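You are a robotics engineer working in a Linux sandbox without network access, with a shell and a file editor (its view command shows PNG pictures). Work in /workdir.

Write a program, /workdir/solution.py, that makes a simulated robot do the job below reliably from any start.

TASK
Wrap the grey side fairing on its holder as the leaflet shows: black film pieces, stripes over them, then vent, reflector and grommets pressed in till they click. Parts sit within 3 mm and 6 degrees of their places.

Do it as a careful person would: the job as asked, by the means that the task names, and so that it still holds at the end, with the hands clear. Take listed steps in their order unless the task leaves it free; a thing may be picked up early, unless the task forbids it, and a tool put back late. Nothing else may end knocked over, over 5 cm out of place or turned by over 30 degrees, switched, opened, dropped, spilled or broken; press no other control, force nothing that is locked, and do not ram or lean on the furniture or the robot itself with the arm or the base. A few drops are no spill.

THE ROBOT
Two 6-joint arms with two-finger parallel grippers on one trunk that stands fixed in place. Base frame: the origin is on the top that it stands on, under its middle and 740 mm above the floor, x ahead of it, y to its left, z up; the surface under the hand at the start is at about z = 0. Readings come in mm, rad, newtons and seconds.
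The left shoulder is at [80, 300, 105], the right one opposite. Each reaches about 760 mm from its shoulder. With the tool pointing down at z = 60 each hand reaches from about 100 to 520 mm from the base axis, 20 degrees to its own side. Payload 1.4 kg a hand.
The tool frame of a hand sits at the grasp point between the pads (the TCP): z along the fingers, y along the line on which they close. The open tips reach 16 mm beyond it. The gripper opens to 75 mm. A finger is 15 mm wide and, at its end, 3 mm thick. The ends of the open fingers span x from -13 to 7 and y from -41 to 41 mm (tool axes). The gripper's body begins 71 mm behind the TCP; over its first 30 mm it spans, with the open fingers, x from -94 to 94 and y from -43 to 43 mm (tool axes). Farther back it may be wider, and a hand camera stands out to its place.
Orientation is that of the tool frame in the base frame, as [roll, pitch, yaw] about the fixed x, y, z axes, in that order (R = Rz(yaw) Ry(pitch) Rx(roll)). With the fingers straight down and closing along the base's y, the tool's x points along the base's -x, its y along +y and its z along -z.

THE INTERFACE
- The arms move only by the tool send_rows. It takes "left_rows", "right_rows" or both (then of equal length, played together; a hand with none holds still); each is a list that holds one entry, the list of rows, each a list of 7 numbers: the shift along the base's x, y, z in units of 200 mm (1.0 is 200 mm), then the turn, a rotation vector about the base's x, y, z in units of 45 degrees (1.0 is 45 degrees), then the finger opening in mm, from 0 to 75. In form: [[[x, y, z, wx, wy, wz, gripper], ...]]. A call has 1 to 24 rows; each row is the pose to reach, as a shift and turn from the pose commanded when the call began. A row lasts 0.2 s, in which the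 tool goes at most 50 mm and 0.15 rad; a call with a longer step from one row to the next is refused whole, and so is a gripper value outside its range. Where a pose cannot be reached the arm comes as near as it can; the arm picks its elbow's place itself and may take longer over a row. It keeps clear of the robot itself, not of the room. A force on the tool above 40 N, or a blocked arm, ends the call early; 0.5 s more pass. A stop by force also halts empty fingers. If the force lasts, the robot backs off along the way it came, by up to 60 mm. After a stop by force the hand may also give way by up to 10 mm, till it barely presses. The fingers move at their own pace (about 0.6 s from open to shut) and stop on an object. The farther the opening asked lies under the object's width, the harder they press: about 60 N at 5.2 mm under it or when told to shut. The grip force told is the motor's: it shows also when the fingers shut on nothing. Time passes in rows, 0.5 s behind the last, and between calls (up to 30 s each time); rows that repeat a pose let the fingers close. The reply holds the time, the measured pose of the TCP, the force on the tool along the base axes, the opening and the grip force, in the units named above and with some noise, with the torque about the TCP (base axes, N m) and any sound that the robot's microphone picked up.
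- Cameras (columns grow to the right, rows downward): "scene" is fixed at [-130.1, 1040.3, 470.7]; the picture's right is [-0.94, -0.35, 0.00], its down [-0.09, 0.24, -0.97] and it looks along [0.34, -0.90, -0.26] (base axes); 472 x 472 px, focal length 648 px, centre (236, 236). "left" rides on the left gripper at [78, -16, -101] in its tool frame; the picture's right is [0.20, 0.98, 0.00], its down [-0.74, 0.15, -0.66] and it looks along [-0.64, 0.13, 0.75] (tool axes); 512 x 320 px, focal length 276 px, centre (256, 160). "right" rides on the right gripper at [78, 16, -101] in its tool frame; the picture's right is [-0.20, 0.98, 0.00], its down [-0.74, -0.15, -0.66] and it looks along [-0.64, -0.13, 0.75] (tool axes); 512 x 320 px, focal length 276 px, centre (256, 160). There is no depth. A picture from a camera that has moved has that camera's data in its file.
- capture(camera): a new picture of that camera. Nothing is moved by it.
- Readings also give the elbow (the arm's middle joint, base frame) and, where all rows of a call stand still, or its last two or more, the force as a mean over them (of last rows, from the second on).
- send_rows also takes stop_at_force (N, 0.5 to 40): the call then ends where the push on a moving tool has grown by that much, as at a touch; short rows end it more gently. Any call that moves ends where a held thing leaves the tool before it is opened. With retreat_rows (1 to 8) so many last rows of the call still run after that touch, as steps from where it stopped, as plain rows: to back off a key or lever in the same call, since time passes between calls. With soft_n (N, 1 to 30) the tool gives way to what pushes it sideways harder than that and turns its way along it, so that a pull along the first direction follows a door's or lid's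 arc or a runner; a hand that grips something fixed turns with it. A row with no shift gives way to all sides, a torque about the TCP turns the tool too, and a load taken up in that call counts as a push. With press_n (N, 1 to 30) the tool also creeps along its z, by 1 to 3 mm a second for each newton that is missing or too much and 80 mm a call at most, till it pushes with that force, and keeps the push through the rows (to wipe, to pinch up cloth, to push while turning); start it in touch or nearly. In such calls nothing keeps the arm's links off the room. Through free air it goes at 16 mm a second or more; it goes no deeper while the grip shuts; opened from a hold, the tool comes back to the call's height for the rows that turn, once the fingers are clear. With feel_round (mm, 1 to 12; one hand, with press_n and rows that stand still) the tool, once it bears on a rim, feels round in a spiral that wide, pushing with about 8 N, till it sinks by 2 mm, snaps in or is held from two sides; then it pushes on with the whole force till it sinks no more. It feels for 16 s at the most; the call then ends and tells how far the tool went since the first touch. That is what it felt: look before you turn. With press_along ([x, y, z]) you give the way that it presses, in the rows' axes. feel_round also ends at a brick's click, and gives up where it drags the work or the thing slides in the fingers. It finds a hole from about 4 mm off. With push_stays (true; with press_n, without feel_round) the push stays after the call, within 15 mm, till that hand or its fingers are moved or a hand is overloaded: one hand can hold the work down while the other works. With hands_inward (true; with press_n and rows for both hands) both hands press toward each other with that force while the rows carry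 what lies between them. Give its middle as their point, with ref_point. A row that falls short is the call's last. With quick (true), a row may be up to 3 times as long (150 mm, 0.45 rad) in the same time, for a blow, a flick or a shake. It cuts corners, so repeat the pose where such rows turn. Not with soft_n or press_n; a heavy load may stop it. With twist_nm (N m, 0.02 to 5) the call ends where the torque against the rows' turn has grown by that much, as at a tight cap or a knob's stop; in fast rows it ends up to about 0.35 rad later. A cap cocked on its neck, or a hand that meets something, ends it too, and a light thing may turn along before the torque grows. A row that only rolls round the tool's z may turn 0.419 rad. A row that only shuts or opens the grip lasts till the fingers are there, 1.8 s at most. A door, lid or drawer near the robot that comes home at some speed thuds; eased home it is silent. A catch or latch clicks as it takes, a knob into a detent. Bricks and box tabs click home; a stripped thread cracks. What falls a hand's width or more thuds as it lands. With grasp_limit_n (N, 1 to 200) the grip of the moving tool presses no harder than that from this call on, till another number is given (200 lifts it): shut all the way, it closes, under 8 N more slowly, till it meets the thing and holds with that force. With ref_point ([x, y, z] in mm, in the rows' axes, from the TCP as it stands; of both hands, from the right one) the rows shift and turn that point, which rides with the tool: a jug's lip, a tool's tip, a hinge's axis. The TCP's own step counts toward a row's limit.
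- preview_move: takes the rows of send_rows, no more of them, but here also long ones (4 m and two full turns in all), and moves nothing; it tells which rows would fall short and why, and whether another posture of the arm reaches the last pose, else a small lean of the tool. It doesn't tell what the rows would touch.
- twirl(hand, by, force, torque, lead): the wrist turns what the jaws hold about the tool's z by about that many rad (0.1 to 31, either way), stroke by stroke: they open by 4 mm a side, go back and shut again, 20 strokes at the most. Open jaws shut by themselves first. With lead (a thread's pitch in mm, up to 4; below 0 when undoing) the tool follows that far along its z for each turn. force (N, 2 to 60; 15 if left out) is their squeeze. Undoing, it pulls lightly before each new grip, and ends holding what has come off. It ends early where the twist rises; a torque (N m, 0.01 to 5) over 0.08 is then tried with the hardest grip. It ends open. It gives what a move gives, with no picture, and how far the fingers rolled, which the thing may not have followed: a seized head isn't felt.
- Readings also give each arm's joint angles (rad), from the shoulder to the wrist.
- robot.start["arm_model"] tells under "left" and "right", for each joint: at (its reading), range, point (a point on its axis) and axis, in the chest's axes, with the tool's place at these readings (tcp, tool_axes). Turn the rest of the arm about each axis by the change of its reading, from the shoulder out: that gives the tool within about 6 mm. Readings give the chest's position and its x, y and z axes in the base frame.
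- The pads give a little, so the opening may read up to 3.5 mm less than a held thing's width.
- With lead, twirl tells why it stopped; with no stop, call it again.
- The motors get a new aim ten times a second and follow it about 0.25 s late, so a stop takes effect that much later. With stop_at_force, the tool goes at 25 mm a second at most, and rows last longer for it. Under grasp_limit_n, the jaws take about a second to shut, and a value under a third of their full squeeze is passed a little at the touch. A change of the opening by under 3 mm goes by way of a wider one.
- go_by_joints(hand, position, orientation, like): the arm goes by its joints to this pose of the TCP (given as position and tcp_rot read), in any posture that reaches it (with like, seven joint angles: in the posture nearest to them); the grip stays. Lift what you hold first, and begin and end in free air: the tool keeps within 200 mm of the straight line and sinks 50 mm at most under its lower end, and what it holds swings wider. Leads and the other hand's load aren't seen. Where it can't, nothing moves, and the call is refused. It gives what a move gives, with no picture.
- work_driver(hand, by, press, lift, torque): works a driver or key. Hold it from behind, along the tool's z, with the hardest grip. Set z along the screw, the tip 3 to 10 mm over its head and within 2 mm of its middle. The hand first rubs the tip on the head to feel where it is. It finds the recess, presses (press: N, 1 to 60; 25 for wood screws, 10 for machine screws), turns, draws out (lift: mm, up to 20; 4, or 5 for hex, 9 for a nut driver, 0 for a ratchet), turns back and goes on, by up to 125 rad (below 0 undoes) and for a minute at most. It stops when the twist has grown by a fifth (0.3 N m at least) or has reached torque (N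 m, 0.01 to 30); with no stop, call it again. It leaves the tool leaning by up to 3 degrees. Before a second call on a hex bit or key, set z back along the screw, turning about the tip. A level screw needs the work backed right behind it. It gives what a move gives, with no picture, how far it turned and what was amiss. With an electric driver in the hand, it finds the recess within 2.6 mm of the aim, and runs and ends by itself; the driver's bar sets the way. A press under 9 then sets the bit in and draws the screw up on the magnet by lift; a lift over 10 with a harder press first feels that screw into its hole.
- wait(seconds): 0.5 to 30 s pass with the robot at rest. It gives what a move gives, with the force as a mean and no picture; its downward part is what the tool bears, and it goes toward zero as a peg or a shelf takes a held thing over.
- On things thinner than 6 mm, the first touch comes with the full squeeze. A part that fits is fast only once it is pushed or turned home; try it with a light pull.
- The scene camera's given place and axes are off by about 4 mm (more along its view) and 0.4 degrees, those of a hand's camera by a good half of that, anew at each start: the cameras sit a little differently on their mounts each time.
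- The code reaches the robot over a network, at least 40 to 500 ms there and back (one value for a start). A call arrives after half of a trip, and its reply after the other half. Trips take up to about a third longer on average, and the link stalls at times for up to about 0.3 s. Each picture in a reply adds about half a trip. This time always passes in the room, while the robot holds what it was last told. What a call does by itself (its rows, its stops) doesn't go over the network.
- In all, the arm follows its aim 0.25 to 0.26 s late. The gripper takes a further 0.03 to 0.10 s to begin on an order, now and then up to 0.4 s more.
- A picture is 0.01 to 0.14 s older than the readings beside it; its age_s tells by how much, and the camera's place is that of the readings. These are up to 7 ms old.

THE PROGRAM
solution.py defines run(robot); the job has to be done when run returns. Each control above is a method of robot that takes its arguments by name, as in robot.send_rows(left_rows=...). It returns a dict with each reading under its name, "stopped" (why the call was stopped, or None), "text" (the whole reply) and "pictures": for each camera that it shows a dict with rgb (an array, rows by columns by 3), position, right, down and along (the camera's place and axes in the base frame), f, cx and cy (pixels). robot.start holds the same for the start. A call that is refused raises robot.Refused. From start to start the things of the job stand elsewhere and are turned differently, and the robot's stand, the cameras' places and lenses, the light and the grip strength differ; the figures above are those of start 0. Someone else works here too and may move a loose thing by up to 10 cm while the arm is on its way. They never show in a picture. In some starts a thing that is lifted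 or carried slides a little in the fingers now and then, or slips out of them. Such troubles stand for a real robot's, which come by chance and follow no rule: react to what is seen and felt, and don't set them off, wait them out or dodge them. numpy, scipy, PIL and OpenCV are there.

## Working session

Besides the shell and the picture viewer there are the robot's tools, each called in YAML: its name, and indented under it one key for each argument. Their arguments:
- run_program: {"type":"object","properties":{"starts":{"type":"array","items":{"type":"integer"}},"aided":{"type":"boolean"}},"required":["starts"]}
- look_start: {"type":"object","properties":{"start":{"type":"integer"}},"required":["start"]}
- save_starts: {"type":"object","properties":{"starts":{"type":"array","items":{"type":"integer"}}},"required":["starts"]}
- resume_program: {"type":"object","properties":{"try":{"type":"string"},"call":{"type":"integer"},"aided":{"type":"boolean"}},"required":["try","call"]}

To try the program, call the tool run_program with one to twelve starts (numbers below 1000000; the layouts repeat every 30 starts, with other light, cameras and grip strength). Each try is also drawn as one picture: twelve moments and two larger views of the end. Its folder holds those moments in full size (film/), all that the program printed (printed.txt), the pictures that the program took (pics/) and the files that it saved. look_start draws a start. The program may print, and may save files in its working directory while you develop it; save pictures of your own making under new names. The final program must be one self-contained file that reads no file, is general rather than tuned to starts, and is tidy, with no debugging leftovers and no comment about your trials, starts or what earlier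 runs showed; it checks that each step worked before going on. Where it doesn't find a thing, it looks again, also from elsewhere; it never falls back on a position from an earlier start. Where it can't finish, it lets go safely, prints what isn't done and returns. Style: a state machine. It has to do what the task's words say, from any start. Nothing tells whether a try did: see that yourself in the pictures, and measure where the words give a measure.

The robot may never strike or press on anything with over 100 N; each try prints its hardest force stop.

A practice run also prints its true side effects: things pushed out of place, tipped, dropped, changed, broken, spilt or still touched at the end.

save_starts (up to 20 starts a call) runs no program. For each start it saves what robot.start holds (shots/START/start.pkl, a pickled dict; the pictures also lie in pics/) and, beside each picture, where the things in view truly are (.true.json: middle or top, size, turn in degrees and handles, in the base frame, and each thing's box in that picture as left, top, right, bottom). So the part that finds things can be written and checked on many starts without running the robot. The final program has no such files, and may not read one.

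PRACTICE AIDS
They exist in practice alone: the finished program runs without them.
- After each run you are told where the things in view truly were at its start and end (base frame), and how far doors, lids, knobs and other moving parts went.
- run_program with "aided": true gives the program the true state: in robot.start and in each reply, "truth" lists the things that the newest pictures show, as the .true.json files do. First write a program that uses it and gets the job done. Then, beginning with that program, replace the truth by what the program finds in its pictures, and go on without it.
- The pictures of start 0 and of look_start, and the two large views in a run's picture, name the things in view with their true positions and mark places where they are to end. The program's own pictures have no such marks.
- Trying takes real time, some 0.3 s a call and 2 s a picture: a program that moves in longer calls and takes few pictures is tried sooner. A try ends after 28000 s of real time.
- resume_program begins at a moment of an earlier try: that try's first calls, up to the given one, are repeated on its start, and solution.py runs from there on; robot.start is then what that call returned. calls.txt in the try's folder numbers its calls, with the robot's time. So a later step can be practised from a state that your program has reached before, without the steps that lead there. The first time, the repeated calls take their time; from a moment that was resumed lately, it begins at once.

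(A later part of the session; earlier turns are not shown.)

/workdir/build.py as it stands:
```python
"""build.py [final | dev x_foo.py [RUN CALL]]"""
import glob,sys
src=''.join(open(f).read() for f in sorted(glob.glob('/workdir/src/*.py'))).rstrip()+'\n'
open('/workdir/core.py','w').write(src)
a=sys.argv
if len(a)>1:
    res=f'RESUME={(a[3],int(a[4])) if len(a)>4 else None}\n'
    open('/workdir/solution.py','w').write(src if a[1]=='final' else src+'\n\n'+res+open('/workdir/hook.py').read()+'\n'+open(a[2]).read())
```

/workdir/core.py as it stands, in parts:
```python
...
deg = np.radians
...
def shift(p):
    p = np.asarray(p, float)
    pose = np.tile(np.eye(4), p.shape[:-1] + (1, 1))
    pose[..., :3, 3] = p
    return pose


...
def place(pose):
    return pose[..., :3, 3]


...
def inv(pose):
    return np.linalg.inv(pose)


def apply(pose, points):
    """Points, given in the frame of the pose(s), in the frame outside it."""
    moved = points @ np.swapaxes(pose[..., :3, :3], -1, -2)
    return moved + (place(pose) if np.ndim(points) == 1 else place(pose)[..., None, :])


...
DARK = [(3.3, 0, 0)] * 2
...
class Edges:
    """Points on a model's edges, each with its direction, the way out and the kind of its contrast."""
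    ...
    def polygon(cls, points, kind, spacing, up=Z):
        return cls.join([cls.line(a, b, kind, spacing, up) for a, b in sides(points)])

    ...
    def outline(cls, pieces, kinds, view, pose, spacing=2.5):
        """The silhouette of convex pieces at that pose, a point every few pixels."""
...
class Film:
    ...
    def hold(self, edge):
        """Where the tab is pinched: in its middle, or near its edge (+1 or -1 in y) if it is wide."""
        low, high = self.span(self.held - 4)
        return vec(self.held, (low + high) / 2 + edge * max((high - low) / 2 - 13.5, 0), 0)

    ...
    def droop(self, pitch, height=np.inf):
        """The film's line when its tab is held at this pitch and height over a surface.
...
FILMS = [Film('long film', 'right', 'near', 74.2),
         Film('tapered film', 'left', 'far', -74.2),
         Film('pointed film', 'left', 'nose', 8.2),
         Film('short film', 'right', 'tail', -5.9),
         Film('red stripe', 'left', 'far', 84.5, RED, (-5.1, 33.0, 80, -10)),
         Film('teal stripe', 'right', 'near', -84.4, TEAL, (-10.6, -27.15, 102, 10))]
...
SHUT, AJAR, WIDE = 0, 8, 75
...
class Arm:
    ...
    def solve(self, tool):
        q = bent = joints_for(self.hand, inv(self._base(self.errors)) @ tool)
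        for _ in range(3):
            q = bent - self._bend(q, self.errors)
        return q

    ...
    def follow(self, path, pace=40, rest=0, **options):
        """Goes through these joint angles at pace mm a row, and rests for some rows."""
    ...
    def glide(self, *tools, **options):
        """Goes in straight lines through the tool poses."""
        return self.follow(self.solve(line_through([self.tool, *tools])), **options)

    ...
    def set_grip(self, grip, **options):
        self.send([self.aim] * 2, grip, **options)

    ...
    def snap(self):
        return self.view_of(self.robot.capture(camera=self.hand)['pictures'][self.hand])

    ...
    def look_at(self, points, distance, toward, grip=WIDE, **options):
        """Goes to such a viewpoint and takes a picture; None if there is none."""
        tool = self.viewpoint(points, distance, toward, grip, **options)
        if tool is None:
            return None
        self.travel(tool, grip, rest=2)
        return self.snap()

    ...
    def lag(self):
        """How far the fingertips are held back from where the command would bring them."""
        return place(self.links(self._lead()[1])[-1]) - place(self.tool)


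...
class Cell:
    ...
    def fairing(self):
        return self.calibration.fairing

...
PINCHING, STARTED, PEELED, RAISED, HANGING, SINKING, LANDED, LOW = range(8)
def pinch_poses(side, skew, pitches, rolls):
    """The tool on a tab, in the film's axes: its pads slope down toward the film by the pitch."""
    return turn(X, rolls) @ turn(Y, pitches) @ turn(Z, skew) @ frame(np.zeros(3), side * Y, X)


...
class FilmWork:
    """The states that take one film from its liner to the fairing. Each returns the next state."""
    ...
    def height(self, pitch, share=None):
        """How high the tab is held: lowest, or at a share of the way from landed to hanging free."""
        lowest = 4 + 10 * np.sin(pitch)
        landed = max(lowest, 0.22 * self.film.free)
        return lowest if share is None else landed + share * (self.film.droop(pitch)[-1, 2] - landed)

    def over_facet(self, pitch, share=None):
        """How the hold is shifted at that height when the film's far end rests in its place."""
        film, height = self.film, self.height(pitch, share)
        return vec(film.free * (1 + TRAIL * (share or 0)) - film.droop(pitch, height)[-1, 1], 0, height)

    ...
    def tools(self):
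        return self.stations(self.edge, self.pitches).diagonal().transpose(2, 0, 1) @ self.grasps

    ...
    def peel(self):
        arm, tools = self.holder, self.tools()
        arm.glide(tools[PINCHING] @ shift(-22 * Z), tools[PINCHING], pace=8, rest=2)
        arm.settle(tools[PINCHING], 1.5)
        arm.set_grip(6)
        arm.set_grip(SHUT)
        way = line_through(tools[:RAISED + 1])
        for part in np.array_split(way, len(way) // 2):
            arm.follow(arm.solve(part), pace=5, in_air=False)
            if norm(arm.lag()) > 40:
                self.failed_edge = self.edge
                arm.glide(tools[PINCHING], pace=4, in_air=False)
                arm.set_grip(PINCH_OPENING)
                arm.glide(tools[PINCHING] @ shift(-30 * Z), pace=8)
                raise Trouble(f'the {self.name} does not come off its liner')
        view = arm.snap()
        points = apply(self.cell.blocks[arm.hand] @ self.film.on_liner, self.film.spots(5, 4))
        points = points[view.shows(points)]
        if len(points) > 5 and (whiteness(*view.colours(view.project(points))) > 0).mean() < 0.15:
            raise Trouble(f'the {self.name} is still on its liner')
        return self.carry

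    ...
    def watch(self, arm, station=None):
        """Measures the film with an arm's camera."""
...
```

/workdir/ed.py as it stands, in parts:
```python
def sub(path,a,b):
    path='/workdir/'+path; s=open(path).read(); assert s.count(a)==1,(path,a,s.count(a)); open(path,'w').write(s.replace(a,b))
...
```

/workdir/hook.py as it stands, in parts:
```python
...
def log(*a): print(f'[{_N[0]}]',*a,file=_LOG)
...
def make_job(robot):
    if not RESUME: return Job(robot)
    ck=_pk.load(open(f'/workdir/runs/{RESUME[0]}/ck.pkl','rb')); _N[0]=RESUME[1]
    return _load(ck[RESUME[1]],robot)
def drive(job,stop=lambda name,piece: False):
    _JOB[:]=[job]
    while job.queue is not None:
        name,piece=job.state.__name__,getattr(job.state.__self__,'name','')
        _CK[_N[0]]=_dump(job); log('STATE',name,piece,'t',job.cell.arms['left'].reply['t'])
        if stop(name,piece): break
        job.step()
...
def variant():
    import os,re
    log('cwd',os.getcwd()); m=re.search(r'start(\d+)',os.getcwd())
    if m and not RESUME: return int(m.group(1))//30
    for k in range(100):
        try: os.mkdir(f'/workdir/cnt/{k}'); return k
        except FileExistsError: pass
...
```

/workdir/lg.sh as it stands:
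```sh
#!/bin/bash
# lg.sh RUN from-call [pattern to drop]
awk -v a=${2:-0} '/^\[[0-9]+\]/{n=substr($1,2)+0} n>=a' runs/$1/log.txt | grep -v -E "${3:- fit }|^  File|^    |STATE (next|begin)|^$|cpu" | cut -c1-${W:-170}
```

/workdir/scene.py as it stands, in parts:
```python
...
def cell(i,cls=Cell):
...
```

```bash
cd /workdir && for n in 95 97 155 150; do echo == $n; W=200 ./lg.sh 033_start$n 45 " fit |STATE (land|align)" ; done
```

```text
== 95
[50] STATE approach long film t 108.2
[50] plan long film edge 1 pitch [35. 35. 35. 35. 35. 35. 35. 35.] roll [0. 0. 0. 0. 0. 0. 0. 0.] skew 0 side 1
[52] STATE peel long film t 113.8
[73] lags [6, 4, 1, 1, 0, 0, 0, 0, 1, 0, 0, 0, 0, 0, 1, 1, 1]
[73] STATE carry long film t 143.4
[79] measure True [ 2.85 -1.44 -0.8 ] misfit 3.92 holder [ 8.35  0.01 33.38] lag [-0.25  1.05 -1.69]
[88] measure True [ 1.52 -0.54 -0.2 ] misfit 1.76 holder [ 5.65  0.24 32.95] lag [-0.13  0.28 -0.63]
[97] measure True [ 2.18 -1.09  0.75] misfit 3.06 holder [ 4.04  0.06 32.17] lag [0.43 0.93 0.25]
[106] measure True [ 2.71 -1.07  1.23] misfit 3.90 holder [ 3.45  1.67 32.27] lag [0. 0. 0.]
[115] measure False [ 0. -0.  0.] misfit 0.00 holder [ 2.61  3.18 32.42] lag [-0.76 -0.11 -0.19]
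[117] measure True [ 1.29 -1.48  1.37] misfit 3.67 holder [ 2.7   3.19 32.41] lag [-0.88 -0.09 -0.22]
[126] measure True [-2.36  1.25 -1.33] misfit 3.89 holder [ 0.73  4.92 32.92] lag [ 0.12  0.19 -0.1 ]
[135] measure True [ 0.44 -0.1  -1.06] misfit 1.71 holder [ 2.6   2.19 33.1 ] lag [-0.13  1.12 -0.57]
[135] STATE tack long film t 350.4
[139] dab left 5 off [ 1.6  -1.63 -0.19] lean 0 force [-1.5  0.3  5.7]
[143] STATE smooth long film t 368.4
[152] dab left 22 off [ 3.36 -1.25 -0.98] lean 0 force [-1.4  0.9  5.9]
[155] measure True [ 1.03  0.08 -1.12] misfit 2.03 holder [-234.89 -116.18  148.75] lag [ 0.03  0.16 -0.03]
[155] STATE approach tapered film t 410.6
[155] plan tapered film edge 1 pitch [35. 35. 35. 35. 35. 35. 35. 35.] roll [0. 0. 0. 0. 0. 0. 0. 0.] skew 20 side 1
[157] STATE peel tapered film t 416.5
[177] lags [1, 0, 1, 1, 0, 0, 1, 1, 0, 1, 1, 1, 1, 1, 1, 1]
[177] STATE carry tapered film t 445.0
[182] measure True [ 0.85 -1.28 -1.88] misfit 3.97 holder [ 7.55  0.49 29.88] lag [ 0.02 -0.38  0.79]
[189] measure True [ 4.71  5.23 -1.61] misfit 8.75 holder [ 8.1   0.66 31.33] lag [-0.53 -0.79  1.11]
[196] measure True [-2.78 -1.85  1.64] misfit 4.86 holder [ 2.49 -6.85 32.78] lag [-0.59 -0.18 -1.46]
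[203] measure True [-1.77 -2.96  1.52] misfit 5.29 holder [ 3.99 -5.44 29.82] lag [-0.12  0.07  1.08]
[210] measure True [ 5.33  2.58 -1.05] misfit 6.62 holder [ 7.41 -1.05 30.64] lag [-2.07  0.19 -0.45]
[217] measure True [-4.41 -1.98  0.77] misfit 5.30 holder [-0.06 -4.13 29.96] lag [ 0.22 -0.45  0.33]
[224] measure True [ 4.49  3.57 -1.43] misfit 7.07 holder [ 6.88 -0.77 32.38] lag [-1.47 -0.68  0.05]
[231] measure True [-5.23 -2.07  0.89] misfit 6.13 holder [ 0.31 -6.24 33.33] lag [-0.17 -0.62 -1.72]
[238] measure True [ 0.49 -0.23 -0.31] misfit 0.82 holder [ 5.21 -3.04 30.18] lag [-0.15 -0.57  1.03]
[238] STATE tack tapered film t 636.1
[241] dab right 4 off [-0.09 -0.66  0.81] lean 15 force [3.  1.  5.8]
[245] STATE smooth tapered film t 652.8
== 97
[48] STATE approach long film t 81.7
[48] plan long film edge 1 pitch [35. 35. 35. 35. 40. 45. 35. 35.] roll [0. 0. 0. 0. 0. 0. 0. 0.] skew 0 side 1
[50] STATE peel long film t 87.4
[73] lags [10, 8, 1, 1, 2, 1, 2, 1, 2, 1, 0, 1, 1, 1, 1, 0, 1]
[73] STATE carry long film t 116.2
[78] measure True [-4.94  0.79  0.09] misfit 5.04 holder [ 8.78 -1.89 33.63] lag [-0.56  0.02 -0.2 ]
[86] measure True [-0.94  1.23  0.43] misfit 2.09 holder [13.03 -1.62 34.6 ] lag [-0.25 -0.28 -0.44]
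[94] measure True [ 2.17 -0.37  0.27] misfit 2.35 holder [15.52 -2.76 33.32] lag [-1.26  0.2  -0.22]
[102] measure True [2.29 1.61 0.67] misfit 3.42 holder [14.46 -1.17 34.07] lag [-1.63  0.08 -0.66]
[110] measure True [0.61 0.32 0.26] misfit 0.92 holder [12.   -1.39 34.5 ] lag [-0.13 -0.14 -0.22]
[110] STATE tack long film t 244.8
[114] dab left 5 off [ 1.59 -1.33 -1.13] lean 15 force [-1.6  0.2  5.3]
[118] STATE smooth long film t 261.2
[128] dab left 22 off [ 2.41  0.84 -1.05] lean 30 force [-2.4  0.8  5.3]
[131] measure False [0.61 0.32 0.26] misfit 0.92 holder [ -86.96 -102.26  153.47] lag [-0.14  0.03  0.08]
[133] measure True [ 2.43  0.42 -0.03] misfit 2.48 holder [ -86.86 -102.32  153.34] lag [-0.24  0.06  0.12]
[133] STATE approach tapered film t 312.6
[133] plan tapered film edge 1 pitch [35. 35. 35. 35. 30. 35. 35. 35.] roll [0. 0. 0. 0. 0. 0. 0. 0.] skew 0 side 1
[135] STATE peel tapered film t 318.9
[157] lags [7, 1, 0, 0, 0, 0, 0, 1, 1, 1, 1, 1, 0, 0, 1, 1]
[157] STATE carry tapered film t 346.6
[163] measure False [ 0. -0. -0.] misfit 0.00 holder [ 8.84  0.97 27.78] lag [-0.99 -1.27  3.51]
[166] measure True [ 4.1  4.6 -1.6] misfit 7.88 holder [ 8.74  0.94 27.88] lag [-0.92 -1.27  3.35]
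[174] measure True [-5.14 -2.8   1.23] misfit 6.73 holder [ 0.45 -8.94 32.08] lag [ 1.88  1.85 -0.28]
[180] measure True [11.46  5.12  0.63] misfit 12.97 holder [10.91  0.21 28.18] lag [-1.24 -2.65  4.08]
[186] measure True [-8.72 -4.63 -1.5 ] misfit 10.97 holder [-4.94 -8.56 31.33] lag [1.48 0.8  1.52]
[192] measure False [ 0. -0. -0.] misfit 0.00 holder [ 7.02 -0.29 27.51] lag [-1.41 -2.77  3.73]
[195] measure False [ 0. -0. -0.] misfit 0.00 holder [ 6.92 -0.32 27.6 ] lag [-1.38 -2.7   3.61]
[198] measure True [3.21 2.25 2.21] misfit 6.06 holder [ 6.82 -0.37 27.79] lag [-1.26 -2.51  3.44]
[204] measure True [-1.18 -4.84 -2.27] misfit 8.01 holder [ 3.55 -7.32 35.83] lag [-0.46  1.46 -1.19]
[210] measure True [6.72 6.37 1.49] misfit 10.67 holder [ 5.82  1.04 27.66] lag [-1.   -2.24  4.61]
[216] measure True [-9.04 -3.23 -0.68] misfit 10.03 holder [-3.77 -6.81 32.61] lag [0.7  0.35 0.85]
[222] measure True [4.84 3.01 2.17] misfit 7.55 holder [ 5.66 -0.7  27.06] lag [ 0.54 -1.67  4.91]
[228] measure True [-2.21 -2.3  -2.9 ] misfit 6.61 holder [ 1.48 -4.23 32.7 ] lag [-0.57 -0.02 -1.39]
[234] measure False [ 0. -0. -0.] misfit 0.00 holder [ 3.35 -4.42 29.67] lag [-0.24  0.01  0.61]
[237] measure False [ 0. -0. -0.] misfit 0.00 holder [ 3.25 -4.49 29.86] lag [-0.22  0.05  0.31]
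[240] measure True [ 1.54 -0.53  2.11] misfit 3.83 holder [ 3.25 -4.56 30.05] lag [-0.22  0.06  0.26]
[246] measure True [ 2.14 -0.8  -0.98] misfit 3.07 holder [ 2.71 -4.01 27.63] lag [-0.87  1.16  2.21]
[246] STATE tack tapered film t 566.3
[249] dab right 4 off [ 0.9  -4.44 -3.01] lean 15 force [2.8 0.4 4.4]
[253] STATE smooth tapered film t 582.5
[262] dab right 18 off [ 2.9  -5.08 -3.49] lean 15 force [ 2.  -1.4  5.5]
[265] measure True [ 1.72 -1.79  0.09] misfit 2.57 holder [-551.54  -71.56  157.39] lag [-0.04 -0.51 -0.31]
[265] STATE approach pointed film t 621.1
[266] plan pointed film edge 1 pitch [35. 35. 35. 35. 35. 40. 45. 45.] roll [0. 0. 0. 0. 0. 0. 0. 0.] skew 10 side 1
[268] STATE peel pointed film t 631.0
[281] lags [1, 1, 2, 1, 1, 1, 1, 1]
[281] STATE carry pointed film t 648.9
== 155
[49] STATE approach long film t 98.2
[49] plan long film edge 1 pitch [35. 35. 35. 35. 35. 35. 35. 35.] roll [0. 0. 0. 0. 0. 0. 0. 0.] skew 0 side 1
[51] STATE peel long film t 103.6
[73] lags [1, 1, 1, 1, 1, 3, 0, 1, 2, 1, 1, 1, 1, 1, 1, 2, 0]
[73] STATE carry long film t 133.2
[79] measure True [  2.14 -10.8   -3.58] misfit 16.13 holder [ 7.54 -0.85 33.95] lag [-0.04  0.73 -1.33]
[88] measure True [ 4.47 -2.1   0.97] misfit 5.69 holder [ 5.98  4.24 34.21] lag [-0.19  1.54 -1.14]
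[97] measure True [0.55 3.69 0.28] misfit 4.13 holder [ 1.29 10.81 33.22] lag [-0.03  0.42 -0.71]
[106] measure True [ 0.49  2.93 -0.59] misfit 3.82 holder [ 1.02  9.95 31.66] lag [-0.12 -1.03  0.84]
[115] measure True [ 1.38 -3.49  0.13] misfit 3.93 holder [ 0.93  5.33 33.46] lag [-0.    0.08 -0.03]
[124] measure True [1.16 2.39 0.77] misfit 3.68 holder [ 0.57  8.82 32.93] lag [-0.21  0.41 -0.3 ]
[133] measure True [ 1.92 -0.23  0.7 ] misfit 2.35 holder [-0.15  8.09 33.18] lag [-0.09  0.42 -0.43]
[142] measure True [ 0.72 -0.47 -0.64] misfit 1.58 holder [-1.15  8.24 33.79] lag [-0.33  0.78 -1.08]
[142] STATE tack long film t 364.7
[146] dab left 5 off [ 2.69 -0.46 -0.81] lean 0 force [-0.9 -0.5  6.9]
[150] STATE smooth long film t 381.3
[159] dab left 22 off [ 3.19  0.57 -1.93] lean 0 force [-2.4  2.   3.1]
[162] measure True [ 0.13  0.67 -1.22] misfit 2.44 holder [-233.7  -113.62  148.22] lag [-0.13 -0.79  0.71]
[162] STATE approach tapered film t 422.0
[162] plan tapered film edge 1 pitch [35. 35. 35. 35. 35. 35. 35. 35.] roll [0. 0. 0. 0. 0. 0. 0. 0.] skew 20 side 1
[164] STATE peel tapered film t 428.1
[185] lags [2, 3, 0, 2, 1, 0, 1, 1, 2, 1, 0, 1, 0, 1, 1, 1]
[185] STATE carry tapered film t 456.5
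[190] measure True [ 1.56 -2.5  -3.27] misfit 7.17 holder [ 6.34  1.46 30.75] lag [ 0.06 -0.26  0.97]
[197] measure True [ 0.77 -1.93  1.71] misfit 4.37 holder [ 6.94  0.57 30.28] lag [-0.04 -0.93  2.24]
[204] measure True [ 2.35 -0.76  0.87] misfit 3.11 holder [ 7.94  3.22 28.88] lag [-1.82 -1.57  2.88]
[211] measure True [ 2.38 -0.41 -1.55] misfit 3.53 holder [ 5.69  1.88 30.07] lag [-1.02 -0.04  0.76]
[218] measure True [ 0.23  1.45 -1.33] misfit 3.28 holder [ 3.55  2.47 30.28] lag [-0.53 -0.97  0.83]
[225] measure True [1.41 1.53 0.54] misfit 2.65 holder [ 3.5   1.57 29.87] lag [-0.1  -1.24  2.27]
[232] measure True [-1.29 -0.65  2.1 ] misfit 3.68 holder [ 2.45  1.07 30.36] lag [-0.29 -1.41  0.94]
[239] measure True [ 0.74 -0.37 -0.39] misfit 1.18 holder [ 2.07  1.94 29.67] lag [ 0.1  -0.42  1.42]
[239] STATE tack tapered film t 603.3
[242] dab right 4 off [ 0.48 -3.51  1.29] lean 15 force [3.2 0.3 6.2]
[246] STATE smooth tapered film t 618.5
[254] dab right 18 off [ 0.56 -2.51  0.21] lean 15 force [2.7 1.5 6.3]
[257] measure True [ 0.06 -1.06  0.24] misfit 1.40 holder [-403.33  -77.77  158.27] lag [-0.49 -0.13 -0.05]
== 150
[51] STATE approach long film t 93.0
[51] plan long film edge 1 pitch [45. 55. 35. 35. 40. 55. 35. 35.] roll [0. 0. 0. 0. 0. 0. 0. 0.] skew 20 side 1
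[53] STATE peel long film t 99.1
[75] lags [8, 11, 6, 3, 3, 5, 4, 5, 1, 3, 0, 1, 1, 0, 0, 2, 2]
[75] STATE carry long film t 128.0
[80] measure False [ 0. -0.  0.] misfit 0.00 holder [11.5  -3.08 31.6 ] lag [-2.19  2.26  1.76]
[82] measure False [ 0. -0.  0.] misfit 0.00 holder [11.5  -3.08 31.6 ] lag [-2.19  2.26  1.76]
[84] measure True [ -2.9  -11.56 -11.03] misfit 27.74 holder [11.4  -3.06 31.61] lag [-2.08  2.24  1.75]
[92] measure True [ 8.53 -1.43  1.03] misfit 9.24 holder [ 9.24 -1.6  32.69] lag [0.06 0.26 0.23]
[100] measure True [3.98 0.83 0.11] misfit 4.12 holder [ 3.17  2.19 32.31] lag [-1.01  0.35  0.07]
[108] measure True [2.79 1.41 0.17] misfit 3.25 holder [ 1.08  2.22 31.65] lag [-1.21  0.37  0.63]
[116] measure True [ 3.16 -1.23  1.32] misfit 4.42 holder [ 0.13  0.58 31.76] lag [-1.89  1.27  0.67]
[124] measure True [-5.26  2.07  0.15] misfit 5.76 holder [-6.61  4.16 33.33] lag [ 0.97 -0.24  0.13]
[132] measure True [ 4.73 -2.36  1.47] misfit 6.48 holder [ 1.22  0.98 32.75] lag [-0.21  0.14  0.  ]
[140] measure False [ 0. -0.  0.] misfit 0.00 holder [-2.88  7.16 32.82] lag [-0.38 -1.48  0.2 ]
[142] measure True [-0.4   2.85 -1.17] misfit 4.56 holder [-2.88  7.06 32.79] lag [-0.37 -1.39  0.23]
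[150] measure True [ 1.27 -0.36 -0.57] misfit 1.78 holder [-2.67  3.36 32.39] lag [-0.26 -0.31  0.33]
[150] STATE tack long film t 374.4
[154] dab left 5 off [-0.43 -3.66  1.4 ] lean 15 force [-2.5  1.6  5.7]
[158] STATE smooth long film t 391.3
[167] dab left 22 off [ 1.22 -2.6  -0.95] lean 30 force [-2.  -1.6  5.7]
[170] measure True [-0.35  2.48 -1.49] misfit 4.64 holder [-137.73 -149.9   134.51] lag [ 0.32 -0.09  0.17]
[170] STATE approach tapered film t 431.5
[170] plan tapered film edge 1 pitch [65. 65. 50. 40. 35. 35. 35. 35.] roll [0. 0. 0. 0. 0. 0. 0. 0.] skew -10 side 1
[172] STATE peel tapered film t 437.7
[192] lags [1, 1, 1, 1, 2, 3, 4, 5, 5, 5, 7, 1, 1, 2, 0, 1]
[192] STATE carry tapered film t 463.9
[197] measure True [ 5.89 -9.54 -8.9 ] misfit 22.40 holder [ 9.95 -0.6  29.69] lag [-2.   -0.45  1.77]
[204] measure True [ 5.67  2.68 -0.15] misfit 6.36 holder [ 0.43  0.16 30.99] lag [0.62 0.29 0.93]
[210] measure True [25.47 -2.01  3.78] misfit 27.48 holder [-6.48 -2.06 29.84] lag [0.67 0.31 1.  ]
[216] measure False [ 0. -0. -0.] misfit 0.00 holder [-30.75   6.59  30.62] lag [ 0.61 -0.62  0.62]
[218] measure False [ 0. -0. -0.] misfit 0.00 holder [-30.94   6.72  30.68] lag [ 0.42 -1.    0.34]
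[221] measure False [ 0. -0. -0.] misfit 0.00 holder [-31.06   6.59  30.62] lag [ 0.76 -0.47  0.9 ]
[224] measure False [ 0. -0. -0.] misfit 0.00 holder [-31.06   6.46  30.68] lag [ 0.76 -0.49  0.91]
[224] Traceback (most recent call last):
<run_path>.Trouble: the tapered film is not to be seen on the fairing
```

```bash
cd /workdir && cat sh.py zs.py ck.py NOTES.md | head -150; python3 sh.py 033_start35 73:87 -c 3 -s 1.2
```

```text
"""sh.py RUN call call ... : sheet of the captures at those log call numbers (rotated 180)"""
import pickle,sys,numpy as np,argparse,re
from shots import sheet,gam
def rec(run):
    r=pickle.load(open(f'/workdir/runs/{run}/rec.pkl','rb')); m=re.search(r"RESUME=\(.*, (\d+)\)",open(f'/workdir/runs/{run}/solution.py').read())
    off=int(m.group(1)) if m else 0
    return {i+off:x for i,x in enumerate(r)}
if __name__=='__main__':
    a=argparse.ArgumentParser(); a.add_argument('run'); a.add_argument('sel',nargs='*'); a.add_argument('-c',type=int,default=3); a.add_argument('-s',type=float,default=1); a.add_argument('-g',type=float,default=0.7); a=a.parse_args()
    R=rec(a.run); idx=[]
    for x in a.sel: idx+=[i for i in range(*map(int,x.split(':'))) if i in R] if ':' in x else [int(x)]
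    idx=[i for i in idx if R[i][0]=='capture']
    sheet([gam(next(iter(R[i][2]['pictures'].values()))['rgb'],a.g) for i in idx],[f"{i} {R[i][1]['camera']}" for i in idx],a.c,a.s,rot=True)
import sys
from sh import *
from shots import zoom
R=rec(sys.argv[1]); x,y,w,h,sc,cols=map(int,sys.argv[2:8]); im=lambda i: np.ascontiguousarray(next(iter(R[i][2]['pictures'].values()))['rgb'][::-1,::-1])
I=[int(a) for a in sys.argv[8:]] or [i for i in R if R[i][0]=='capture']
sheet([zoom(im(i),x,y,w,h,sc,0.6,0) for i in I],I,cols=cols)
"""load(RUN) -> (namespace, {call: job loader}, rec)"""
import pickle,io,runpy,os,sys,numpy as np,core
from sh import rec
class FR:
    class Refused(Exception): pass
def job(run,call):
    ck=pickle.load(open(f'/workdir/runs/{run}/ck.pkl','rb')); call=max(k for k in ck if k<=call)
    class U(pickle.Unpickler):
        def persistent_load(s,p): return FR() if p=='robot' else core.FILMS[p[1]] if p[0]=='film' else core.PARTS[p[1]] if p[0]=='part' else getattr(core,p[1])
    return U(io.BytesIO(ck[call])).load()
def view(J,R,call):
    """the view of that capture, with the arms as they stood"""
    for a in J.cell.arms.values():
        a.take_in(R[max(k for k in R if k<call and R[k][0]!='capture')][2])
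    h=R[call][1]['camera']; pic=R[call][2]['pictures'][h]
    v=J.cell.arms[h].view_of(pic); v.rgb=pic['rgb']; return v
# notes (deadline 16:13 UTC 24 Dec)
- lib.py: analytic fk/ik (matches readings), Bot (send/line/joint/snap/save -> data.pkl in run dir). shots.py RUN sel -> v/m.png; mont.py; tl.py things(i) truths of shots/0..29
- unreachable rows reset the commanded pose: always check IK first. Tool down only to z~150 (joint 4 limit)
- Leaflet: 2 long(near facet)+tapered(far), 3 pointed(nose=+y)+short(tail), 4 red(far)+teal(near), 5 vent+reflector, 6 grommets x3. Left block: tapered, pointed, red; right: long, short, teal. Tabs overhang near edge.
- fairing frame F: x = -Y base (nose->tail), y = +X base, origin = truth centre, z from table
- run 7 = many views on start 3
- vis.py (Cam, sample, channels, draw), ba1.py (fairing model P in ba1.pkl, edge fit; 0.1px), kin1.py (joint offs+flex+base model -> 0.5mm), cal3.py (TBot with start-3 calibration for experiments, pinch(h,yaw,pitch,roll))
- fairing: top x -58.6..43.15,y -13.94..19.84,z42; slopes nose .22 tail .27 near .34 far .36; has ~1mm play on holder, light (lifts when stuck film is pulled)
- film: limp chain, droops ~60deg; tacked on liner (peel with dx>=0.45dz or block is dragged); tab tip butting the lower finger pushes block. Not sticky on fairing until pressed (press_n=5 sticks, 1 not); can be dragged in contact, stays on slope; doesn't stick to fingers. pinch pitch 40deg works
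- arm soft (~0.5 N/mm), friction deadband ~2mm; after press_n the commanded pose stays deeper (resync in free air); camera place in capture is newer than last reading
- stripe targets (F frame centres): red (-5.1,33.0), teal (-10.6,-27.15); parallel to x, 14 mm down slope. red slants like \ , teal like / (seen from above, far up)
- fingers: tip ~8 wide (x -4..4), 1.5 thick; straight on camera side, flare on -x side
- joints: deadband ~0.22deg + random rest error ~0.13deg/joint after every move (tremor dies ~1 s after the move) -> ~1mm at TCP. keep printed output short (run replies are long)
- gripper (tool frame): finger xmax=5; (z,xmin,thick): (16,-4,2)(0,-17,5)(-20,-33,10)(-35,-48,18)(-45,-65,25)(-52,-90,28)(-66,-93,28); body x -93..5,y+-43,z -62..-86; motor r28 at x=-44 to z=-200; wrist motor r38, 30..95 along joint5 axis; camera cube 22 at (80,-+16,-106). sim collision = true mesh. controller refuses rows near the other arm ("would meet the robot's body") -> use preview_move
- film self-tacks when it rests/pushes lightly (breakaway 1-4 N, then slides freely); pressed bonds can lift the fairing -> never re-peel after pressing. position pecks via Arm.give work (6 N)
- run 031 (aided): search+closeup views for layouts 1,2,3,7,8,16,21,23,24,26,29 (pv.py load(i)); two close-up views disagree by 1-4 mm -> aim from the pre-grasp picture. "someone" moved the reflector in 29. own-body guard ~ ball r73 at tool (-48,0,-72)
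```

View /workdir/v/m.png

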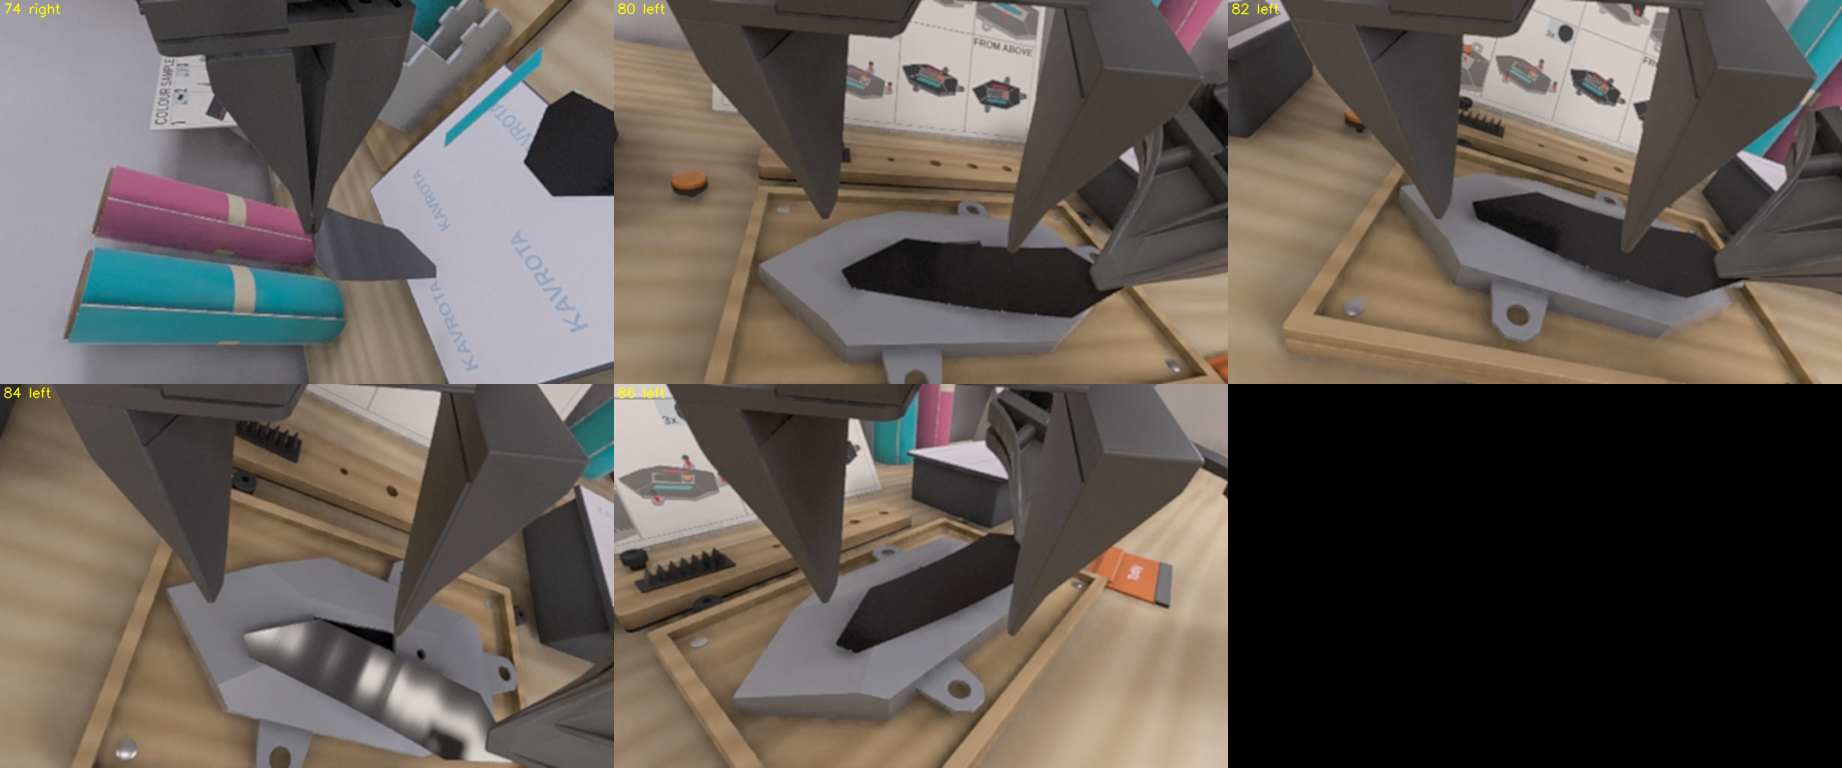

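```bash
cd /workdir && python3 build.py && cat > t_lv.py <<'E'
from core import *
np.set_printoptions(precision=0,suppress=True,linewidth=200)
for f in FILMS:
    print(f.name,'L %.0f'%f.length,'outline',f.outline[:,:2].round().tolist())
    for p in (35,):
        hang=f.droop(deg(p))[-1,2]
        for h in np.linspace(hang,9.7,9):
            l=f.droop(deg(p),h); d=np.diff(l,axis=0)
            print('   h %5.1f ahead %5.1f'%(h,l[-1,1]),np.degrees(np.arctan2(d[:,2],d[:,1])))
E
python3 t_lv.py; python3 sh.py 033_start97 160:205 -c 4 -s 0.9
```

```text
long film L 166 outline [[47.0, -21.0], [83.0, 3.0], [75.0, 13.0], [-50.0, 21.0], [-83.0, 3.0], [-53.0, -21.0]]
   h 143.2 ahead  32.3 [35. 66. 76. 81. 84. 84. 85.]
   h 126.5 ahead  77.2 [35. 59. 66. 66. 62. 56. 49.]
   h 109.8 ahead  97.2 [35. 57. 61. 58. 50. 40. 29.]
   h  93.1 ahead 110.1 [35. 55. 57. 51. 40. 26. 13.]
   h  76.4 ahead 119.2 [35. 52. 53. 45. 30. 14.  1.]
   h  59.8 ahead 129.5 [35. 47. 44. 33. 18.  5. -0.]
   h  43.1 ahead 137.7 [35. 40. 33. 20.  7.  0. -0.]
   h  26.4 ahead 143.9 [35. 30. 19.  7.  0. -0. -0.]
   h   9.7 ahead 147.9 [35. 13.  1. -0. -0. -0. -0.]
tapered film L 156 outline [[47.0, -20.0], [78.0, 4.0], [-35.0, 20.0], [-78.0, -4.0], [-53.0, -20.0]]
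   h 133.5 ahead  35.6 [35. 64. 74. 79. 81. 82. 82.]
   h 118.0 ahead  74.0 [35. 58. 64. 65. 61. 56. 50.]
   h 102.5 ahead  92.6 [35. 55. 59. 56. 49. 40. 31.]
   h  87.1 ahead 104.9 [35. 53. 54. 49. 40. 28. 16.]
   h  71.6 ahead 113.3 [35. 50. 50. 43. 30. 16.  3.]
   h  56.1 ahead 122.1 [35. 45. 42. 33. 19.  6. -0.]
   h  40.6 ahead 129.3 [35. 39. 32. 21.  8.  0. -1.]
   h  25.2 ahead 134.9 [35. 29. 20.  8.  0. -0. -0.]
   h   9.7 ahead 138.6 [35. 14.  3. -0. -0. -0. -0.]
pointed film L 76 outline [[38.0, 20.0], [11.0, 35.0], [-38.0, 10.0], [1.0, -35.0], [38.0, -12.0]]
   h  43.5 ahead  40.4 [35. 48. 50.]
   h  39.2 ahead  44.6 [35. 43. 42.]
   h  35.0 ahead  48.0 [35. 37. 35.]
   h  30.8 ahead  50.8 [35. 33. 29.]
   h  26.6 ahead  53.0 [35. 28. 23.]
   h  22.4 ahead  54.7 [35. 24. 17.]
   h  18.1 ahead  56.0 [35. 20. 11.]
   h  13.9 ahead  56.9 [35. 16.  5.]
   h   9.7 ahead  57.5 [35. 10.  1.]
short film L 61 outline [[31.0, 16.0], [-1.0, 40.0], [-31.0, 26.0], [-20.0, -38.0], [-3.0, -40.0], [31.0, -16.0]]
   h  29.2 ahead  34.7 [35. 40. 41.]
   h  26.7 ahead  36.5 [35. 37. 36.]
   h  24.3 ahead  38.1 [35. 34. 31.]
   h  21.9 ahead  39.4 [35. 31. 27.]
   h  19.4 ahead  40.6 [35. 28. 22.]
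   h  17.0 ahead  41.6 [35. 26. 18.]
   h  14.6 ahead  42.4 [35. 23. 14.]
   h  12.1 ahead  43.0 [35. 20.  9.]
   h   9.7 ahead  43.5 [35. 18.  5.]
red stripe L 80 outline [[-30.0, -6.0], [40.0, -6.0], [30.0, 6.0], [-40.0, 6.0]]
   h  46.7 ahead  43.4 [35. 48. 51.]
   h  42.0 ahead  48.1 [35. 42. 42.]
   h  37.4 ahead  51.9 [35. 37. 35.]
   h  32.8 ahead  54.8 [35. 33. 27.]
   h  28.2 ahead  57.1 [35. 28. 21.]
   h  23.6 ahead  58.9 [35. 24. 14.]
   h  18.9 ahead  60.2 [35. 20.  8.]
   h  14.3 ahead  61.0 [35. 16.  2.]
   h   9.7 ahead  61.8 [35.  8. -0.]
teal stripe L 102 outline [[-51.0, -6.0], [41.0, -6.0], [51.0, 6.0], [-41.0, 6.0]]
   h  72.1 ahead  45.0 [35. 55. 63. 65.]
   h  64.3 ahead  56.6 [35. 49. 52. 51.]
   h  56.5 ahead  64.7 [35. 44. 43. 39.]
   h  48.7 ahead  70.6 [35. 39. 35. 29.]
   h  40.9 ahead  75.1 [35. 35. 28. 20.]
   h  33.1 ahead  78.3 [35. 31. 21. 12.]
   h  25.3 ahead  80.5 [35. 28. 15.  4.]
   h  17.5 ahead  82.4 [35. 21.  7.  0.]
   h   9.7 ahead  83.9 [35. 10.  0. -0.]
```

View /workdir/v/m.png

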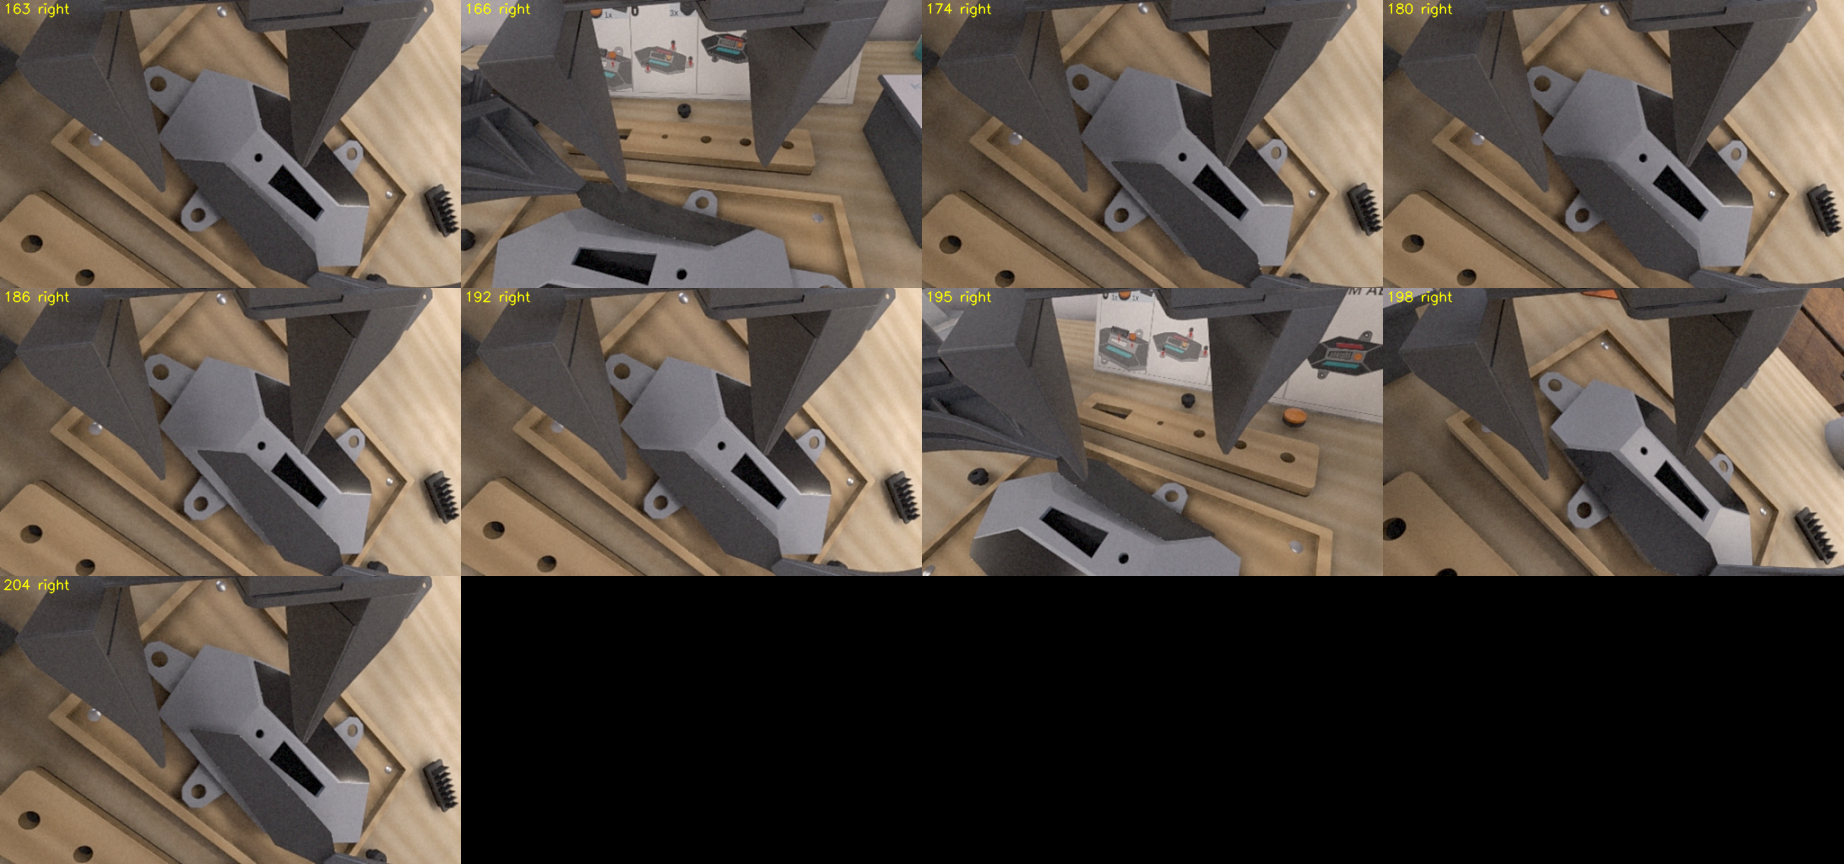

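```bash
cd /workdir && cp -r src src_033 && cat ed.py && cat > x_land.py <<'E'
@dev
def run(robot):
    global SLANT,TRAIL,SPACING
    job=make_job(robot); v=variant()%3
    SLANT,TRAIL,SPACING=0,0.0,30
    job.queue=[job.queue[i] for i in ((0,5),(1,4),(2,3))[v]]
    def tool_at(s,share,dx=0,dy=0):
        if share is None: return s.tools()[LOW]
        p,r=(np.interp(share,(0,.5,1),a[[LANDED,SINKING,HANGING]]) for a in (s.pitches,s.rolls))
        return s.cell.fairing@s.aim@shift(s.film.hold(s.edge)+s.over_facet(p,share)+(dx,dy,0))@pinch_poses(s.side,s.skew,p,r)
    def shot(s,tag,share):
        s.helper.snap()
        p=s.pitches[LOW] if share is None else np.interp(share,(0,.5,1),s.pitches[[LANDED,SINKING,HANGING]])
        log('SHOT',s.name.split()[0],tag,share,'%.3f'%p,'%.1f'%s.height(p,share),'holder',apply(inv(s.cell.fairing@s.film.target@shift(s.film.hold(s.edge))),place(s.holder.tool)),'lag',s.holder.lag()@(s.cell.fairing@s.film.target)[:3,:3])
    def land(s):
        arm,hp=s.holder,s.helper
        shares=[.7,.6,.5,.4,.3,.2,.1,0]
        down=[s.tools()[HANGING]]+[tool_at(s,x) for x in (1,.96,.88,.78)]
        arm.claim=[arm.solve(t) for t in (down[0],tool_at(s,.5),tool_at(s,0),s.tools()[LOW])]
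        target=s.cell.fairing@s.film.target
        p=s.pitches[SINKING]; h=s.height(p,.55); along,ahead,dn=s.film.droop(p,h).T
        pts=Edges.polygon(s.film.outline,DARK,12).points; up=pts.copy()
        up[:,0]=along[-1]-ahead[-1]+np.interp(pts[:,0],along,ahead); up[:,2]=h-np.interp(pts[:,0],along,dn)
        keep=pts[:,0]>s.film.held+8
        arm.glide(*down,tool_at(s,.7),pace=8,rest=2,in_air=False)
        view=hp.look_at(apply(target,np.vstack([pts[keep&(pts[:,0]>0)],up[keep]])+2*Z),200,0.45*-target[:3,0]+0.15*X-target[:3,2])
        arm.claim=[]
        log('view',None if view is None else apply(inv(target),view.eye))
        for tag in 'ABC':
            if tag!='A':
                arm.glide(*[tool_at(s,x) for x in (.2,.4,.6,.78)],*down[::-1],pace=12,rest=3)
                arm.glide(*down,pace=8,in_air=False)
            for k,x in enumerate(shares):
                arm.glide(tool_at(s,x,0,(-1)**k*2.5*(tag=='B')),pace=5,rest=2,in_air=False); shot(s,tag,x)
        arm.glide(s.tools()[LOW],pace=4,rest=2,in_air=False); shot(s,'L',None)
        normal=target[:3,2]; low=s.tools()[LOW]
        arm.set_grip(AJAR); shot(s,'O',None)
        arm.glide(shift(5*normal)@low@shift(-30*Z),pace=8,rest=2); shot(s,'R',None)
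        try: s.watch(hp)
        except Trouble: log('not seen')
        return s.smooth
    FilmWork.land=land; land.__name__='land'
    w=FilmWork.watch
    def watch_(s,a,st=None):
        try: w(s,a,st)
        except Trouble: log('not seen')
    FilmWork.watch=watch_
    drive(job)
E
python3 - <<'E'
from ed import *
sub('src/h_film.py',"""        for part in np.array_split(way, len(way) // 2):
            arm.follow(arm.solve(part), pace=5, in_air=False)""","""        for part in np.split(way, [3, 6, 9, 12]):
            arm.follow(arm.solve(part), pace=6 if len(part) <= 3 else 10, in_air=False)""")
E
python3 build.py dev x_land.py; python3 -c "
from core import *
for f in FILMS: print(f.name, np.ceil(26*1.15/6)+np.ceil((f.free+12-26)*1.15/6)+3)"
```

```text
def sub(path,a,b):
    path='/workdir/'+path; s=open(path).read(); assert s.count(a)==1,(path,a,s.count(a)); open(path,'w').write(s.replace(a,b))
def cut(path,a,b,new):
    path='/workdir/'+path; s=open(path).read(); assert s.count(a)==1,(path,a,s.count(a)); i=s.index(a); j=s.index(b,i) if b else len(s); open(path,'w').write(s[:i]+new+s[j:])
long film 35.0
tapered film 33.0
pointed film 17.0
short film 15.0
red stripe 18.0
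teal stripe 22.0
```

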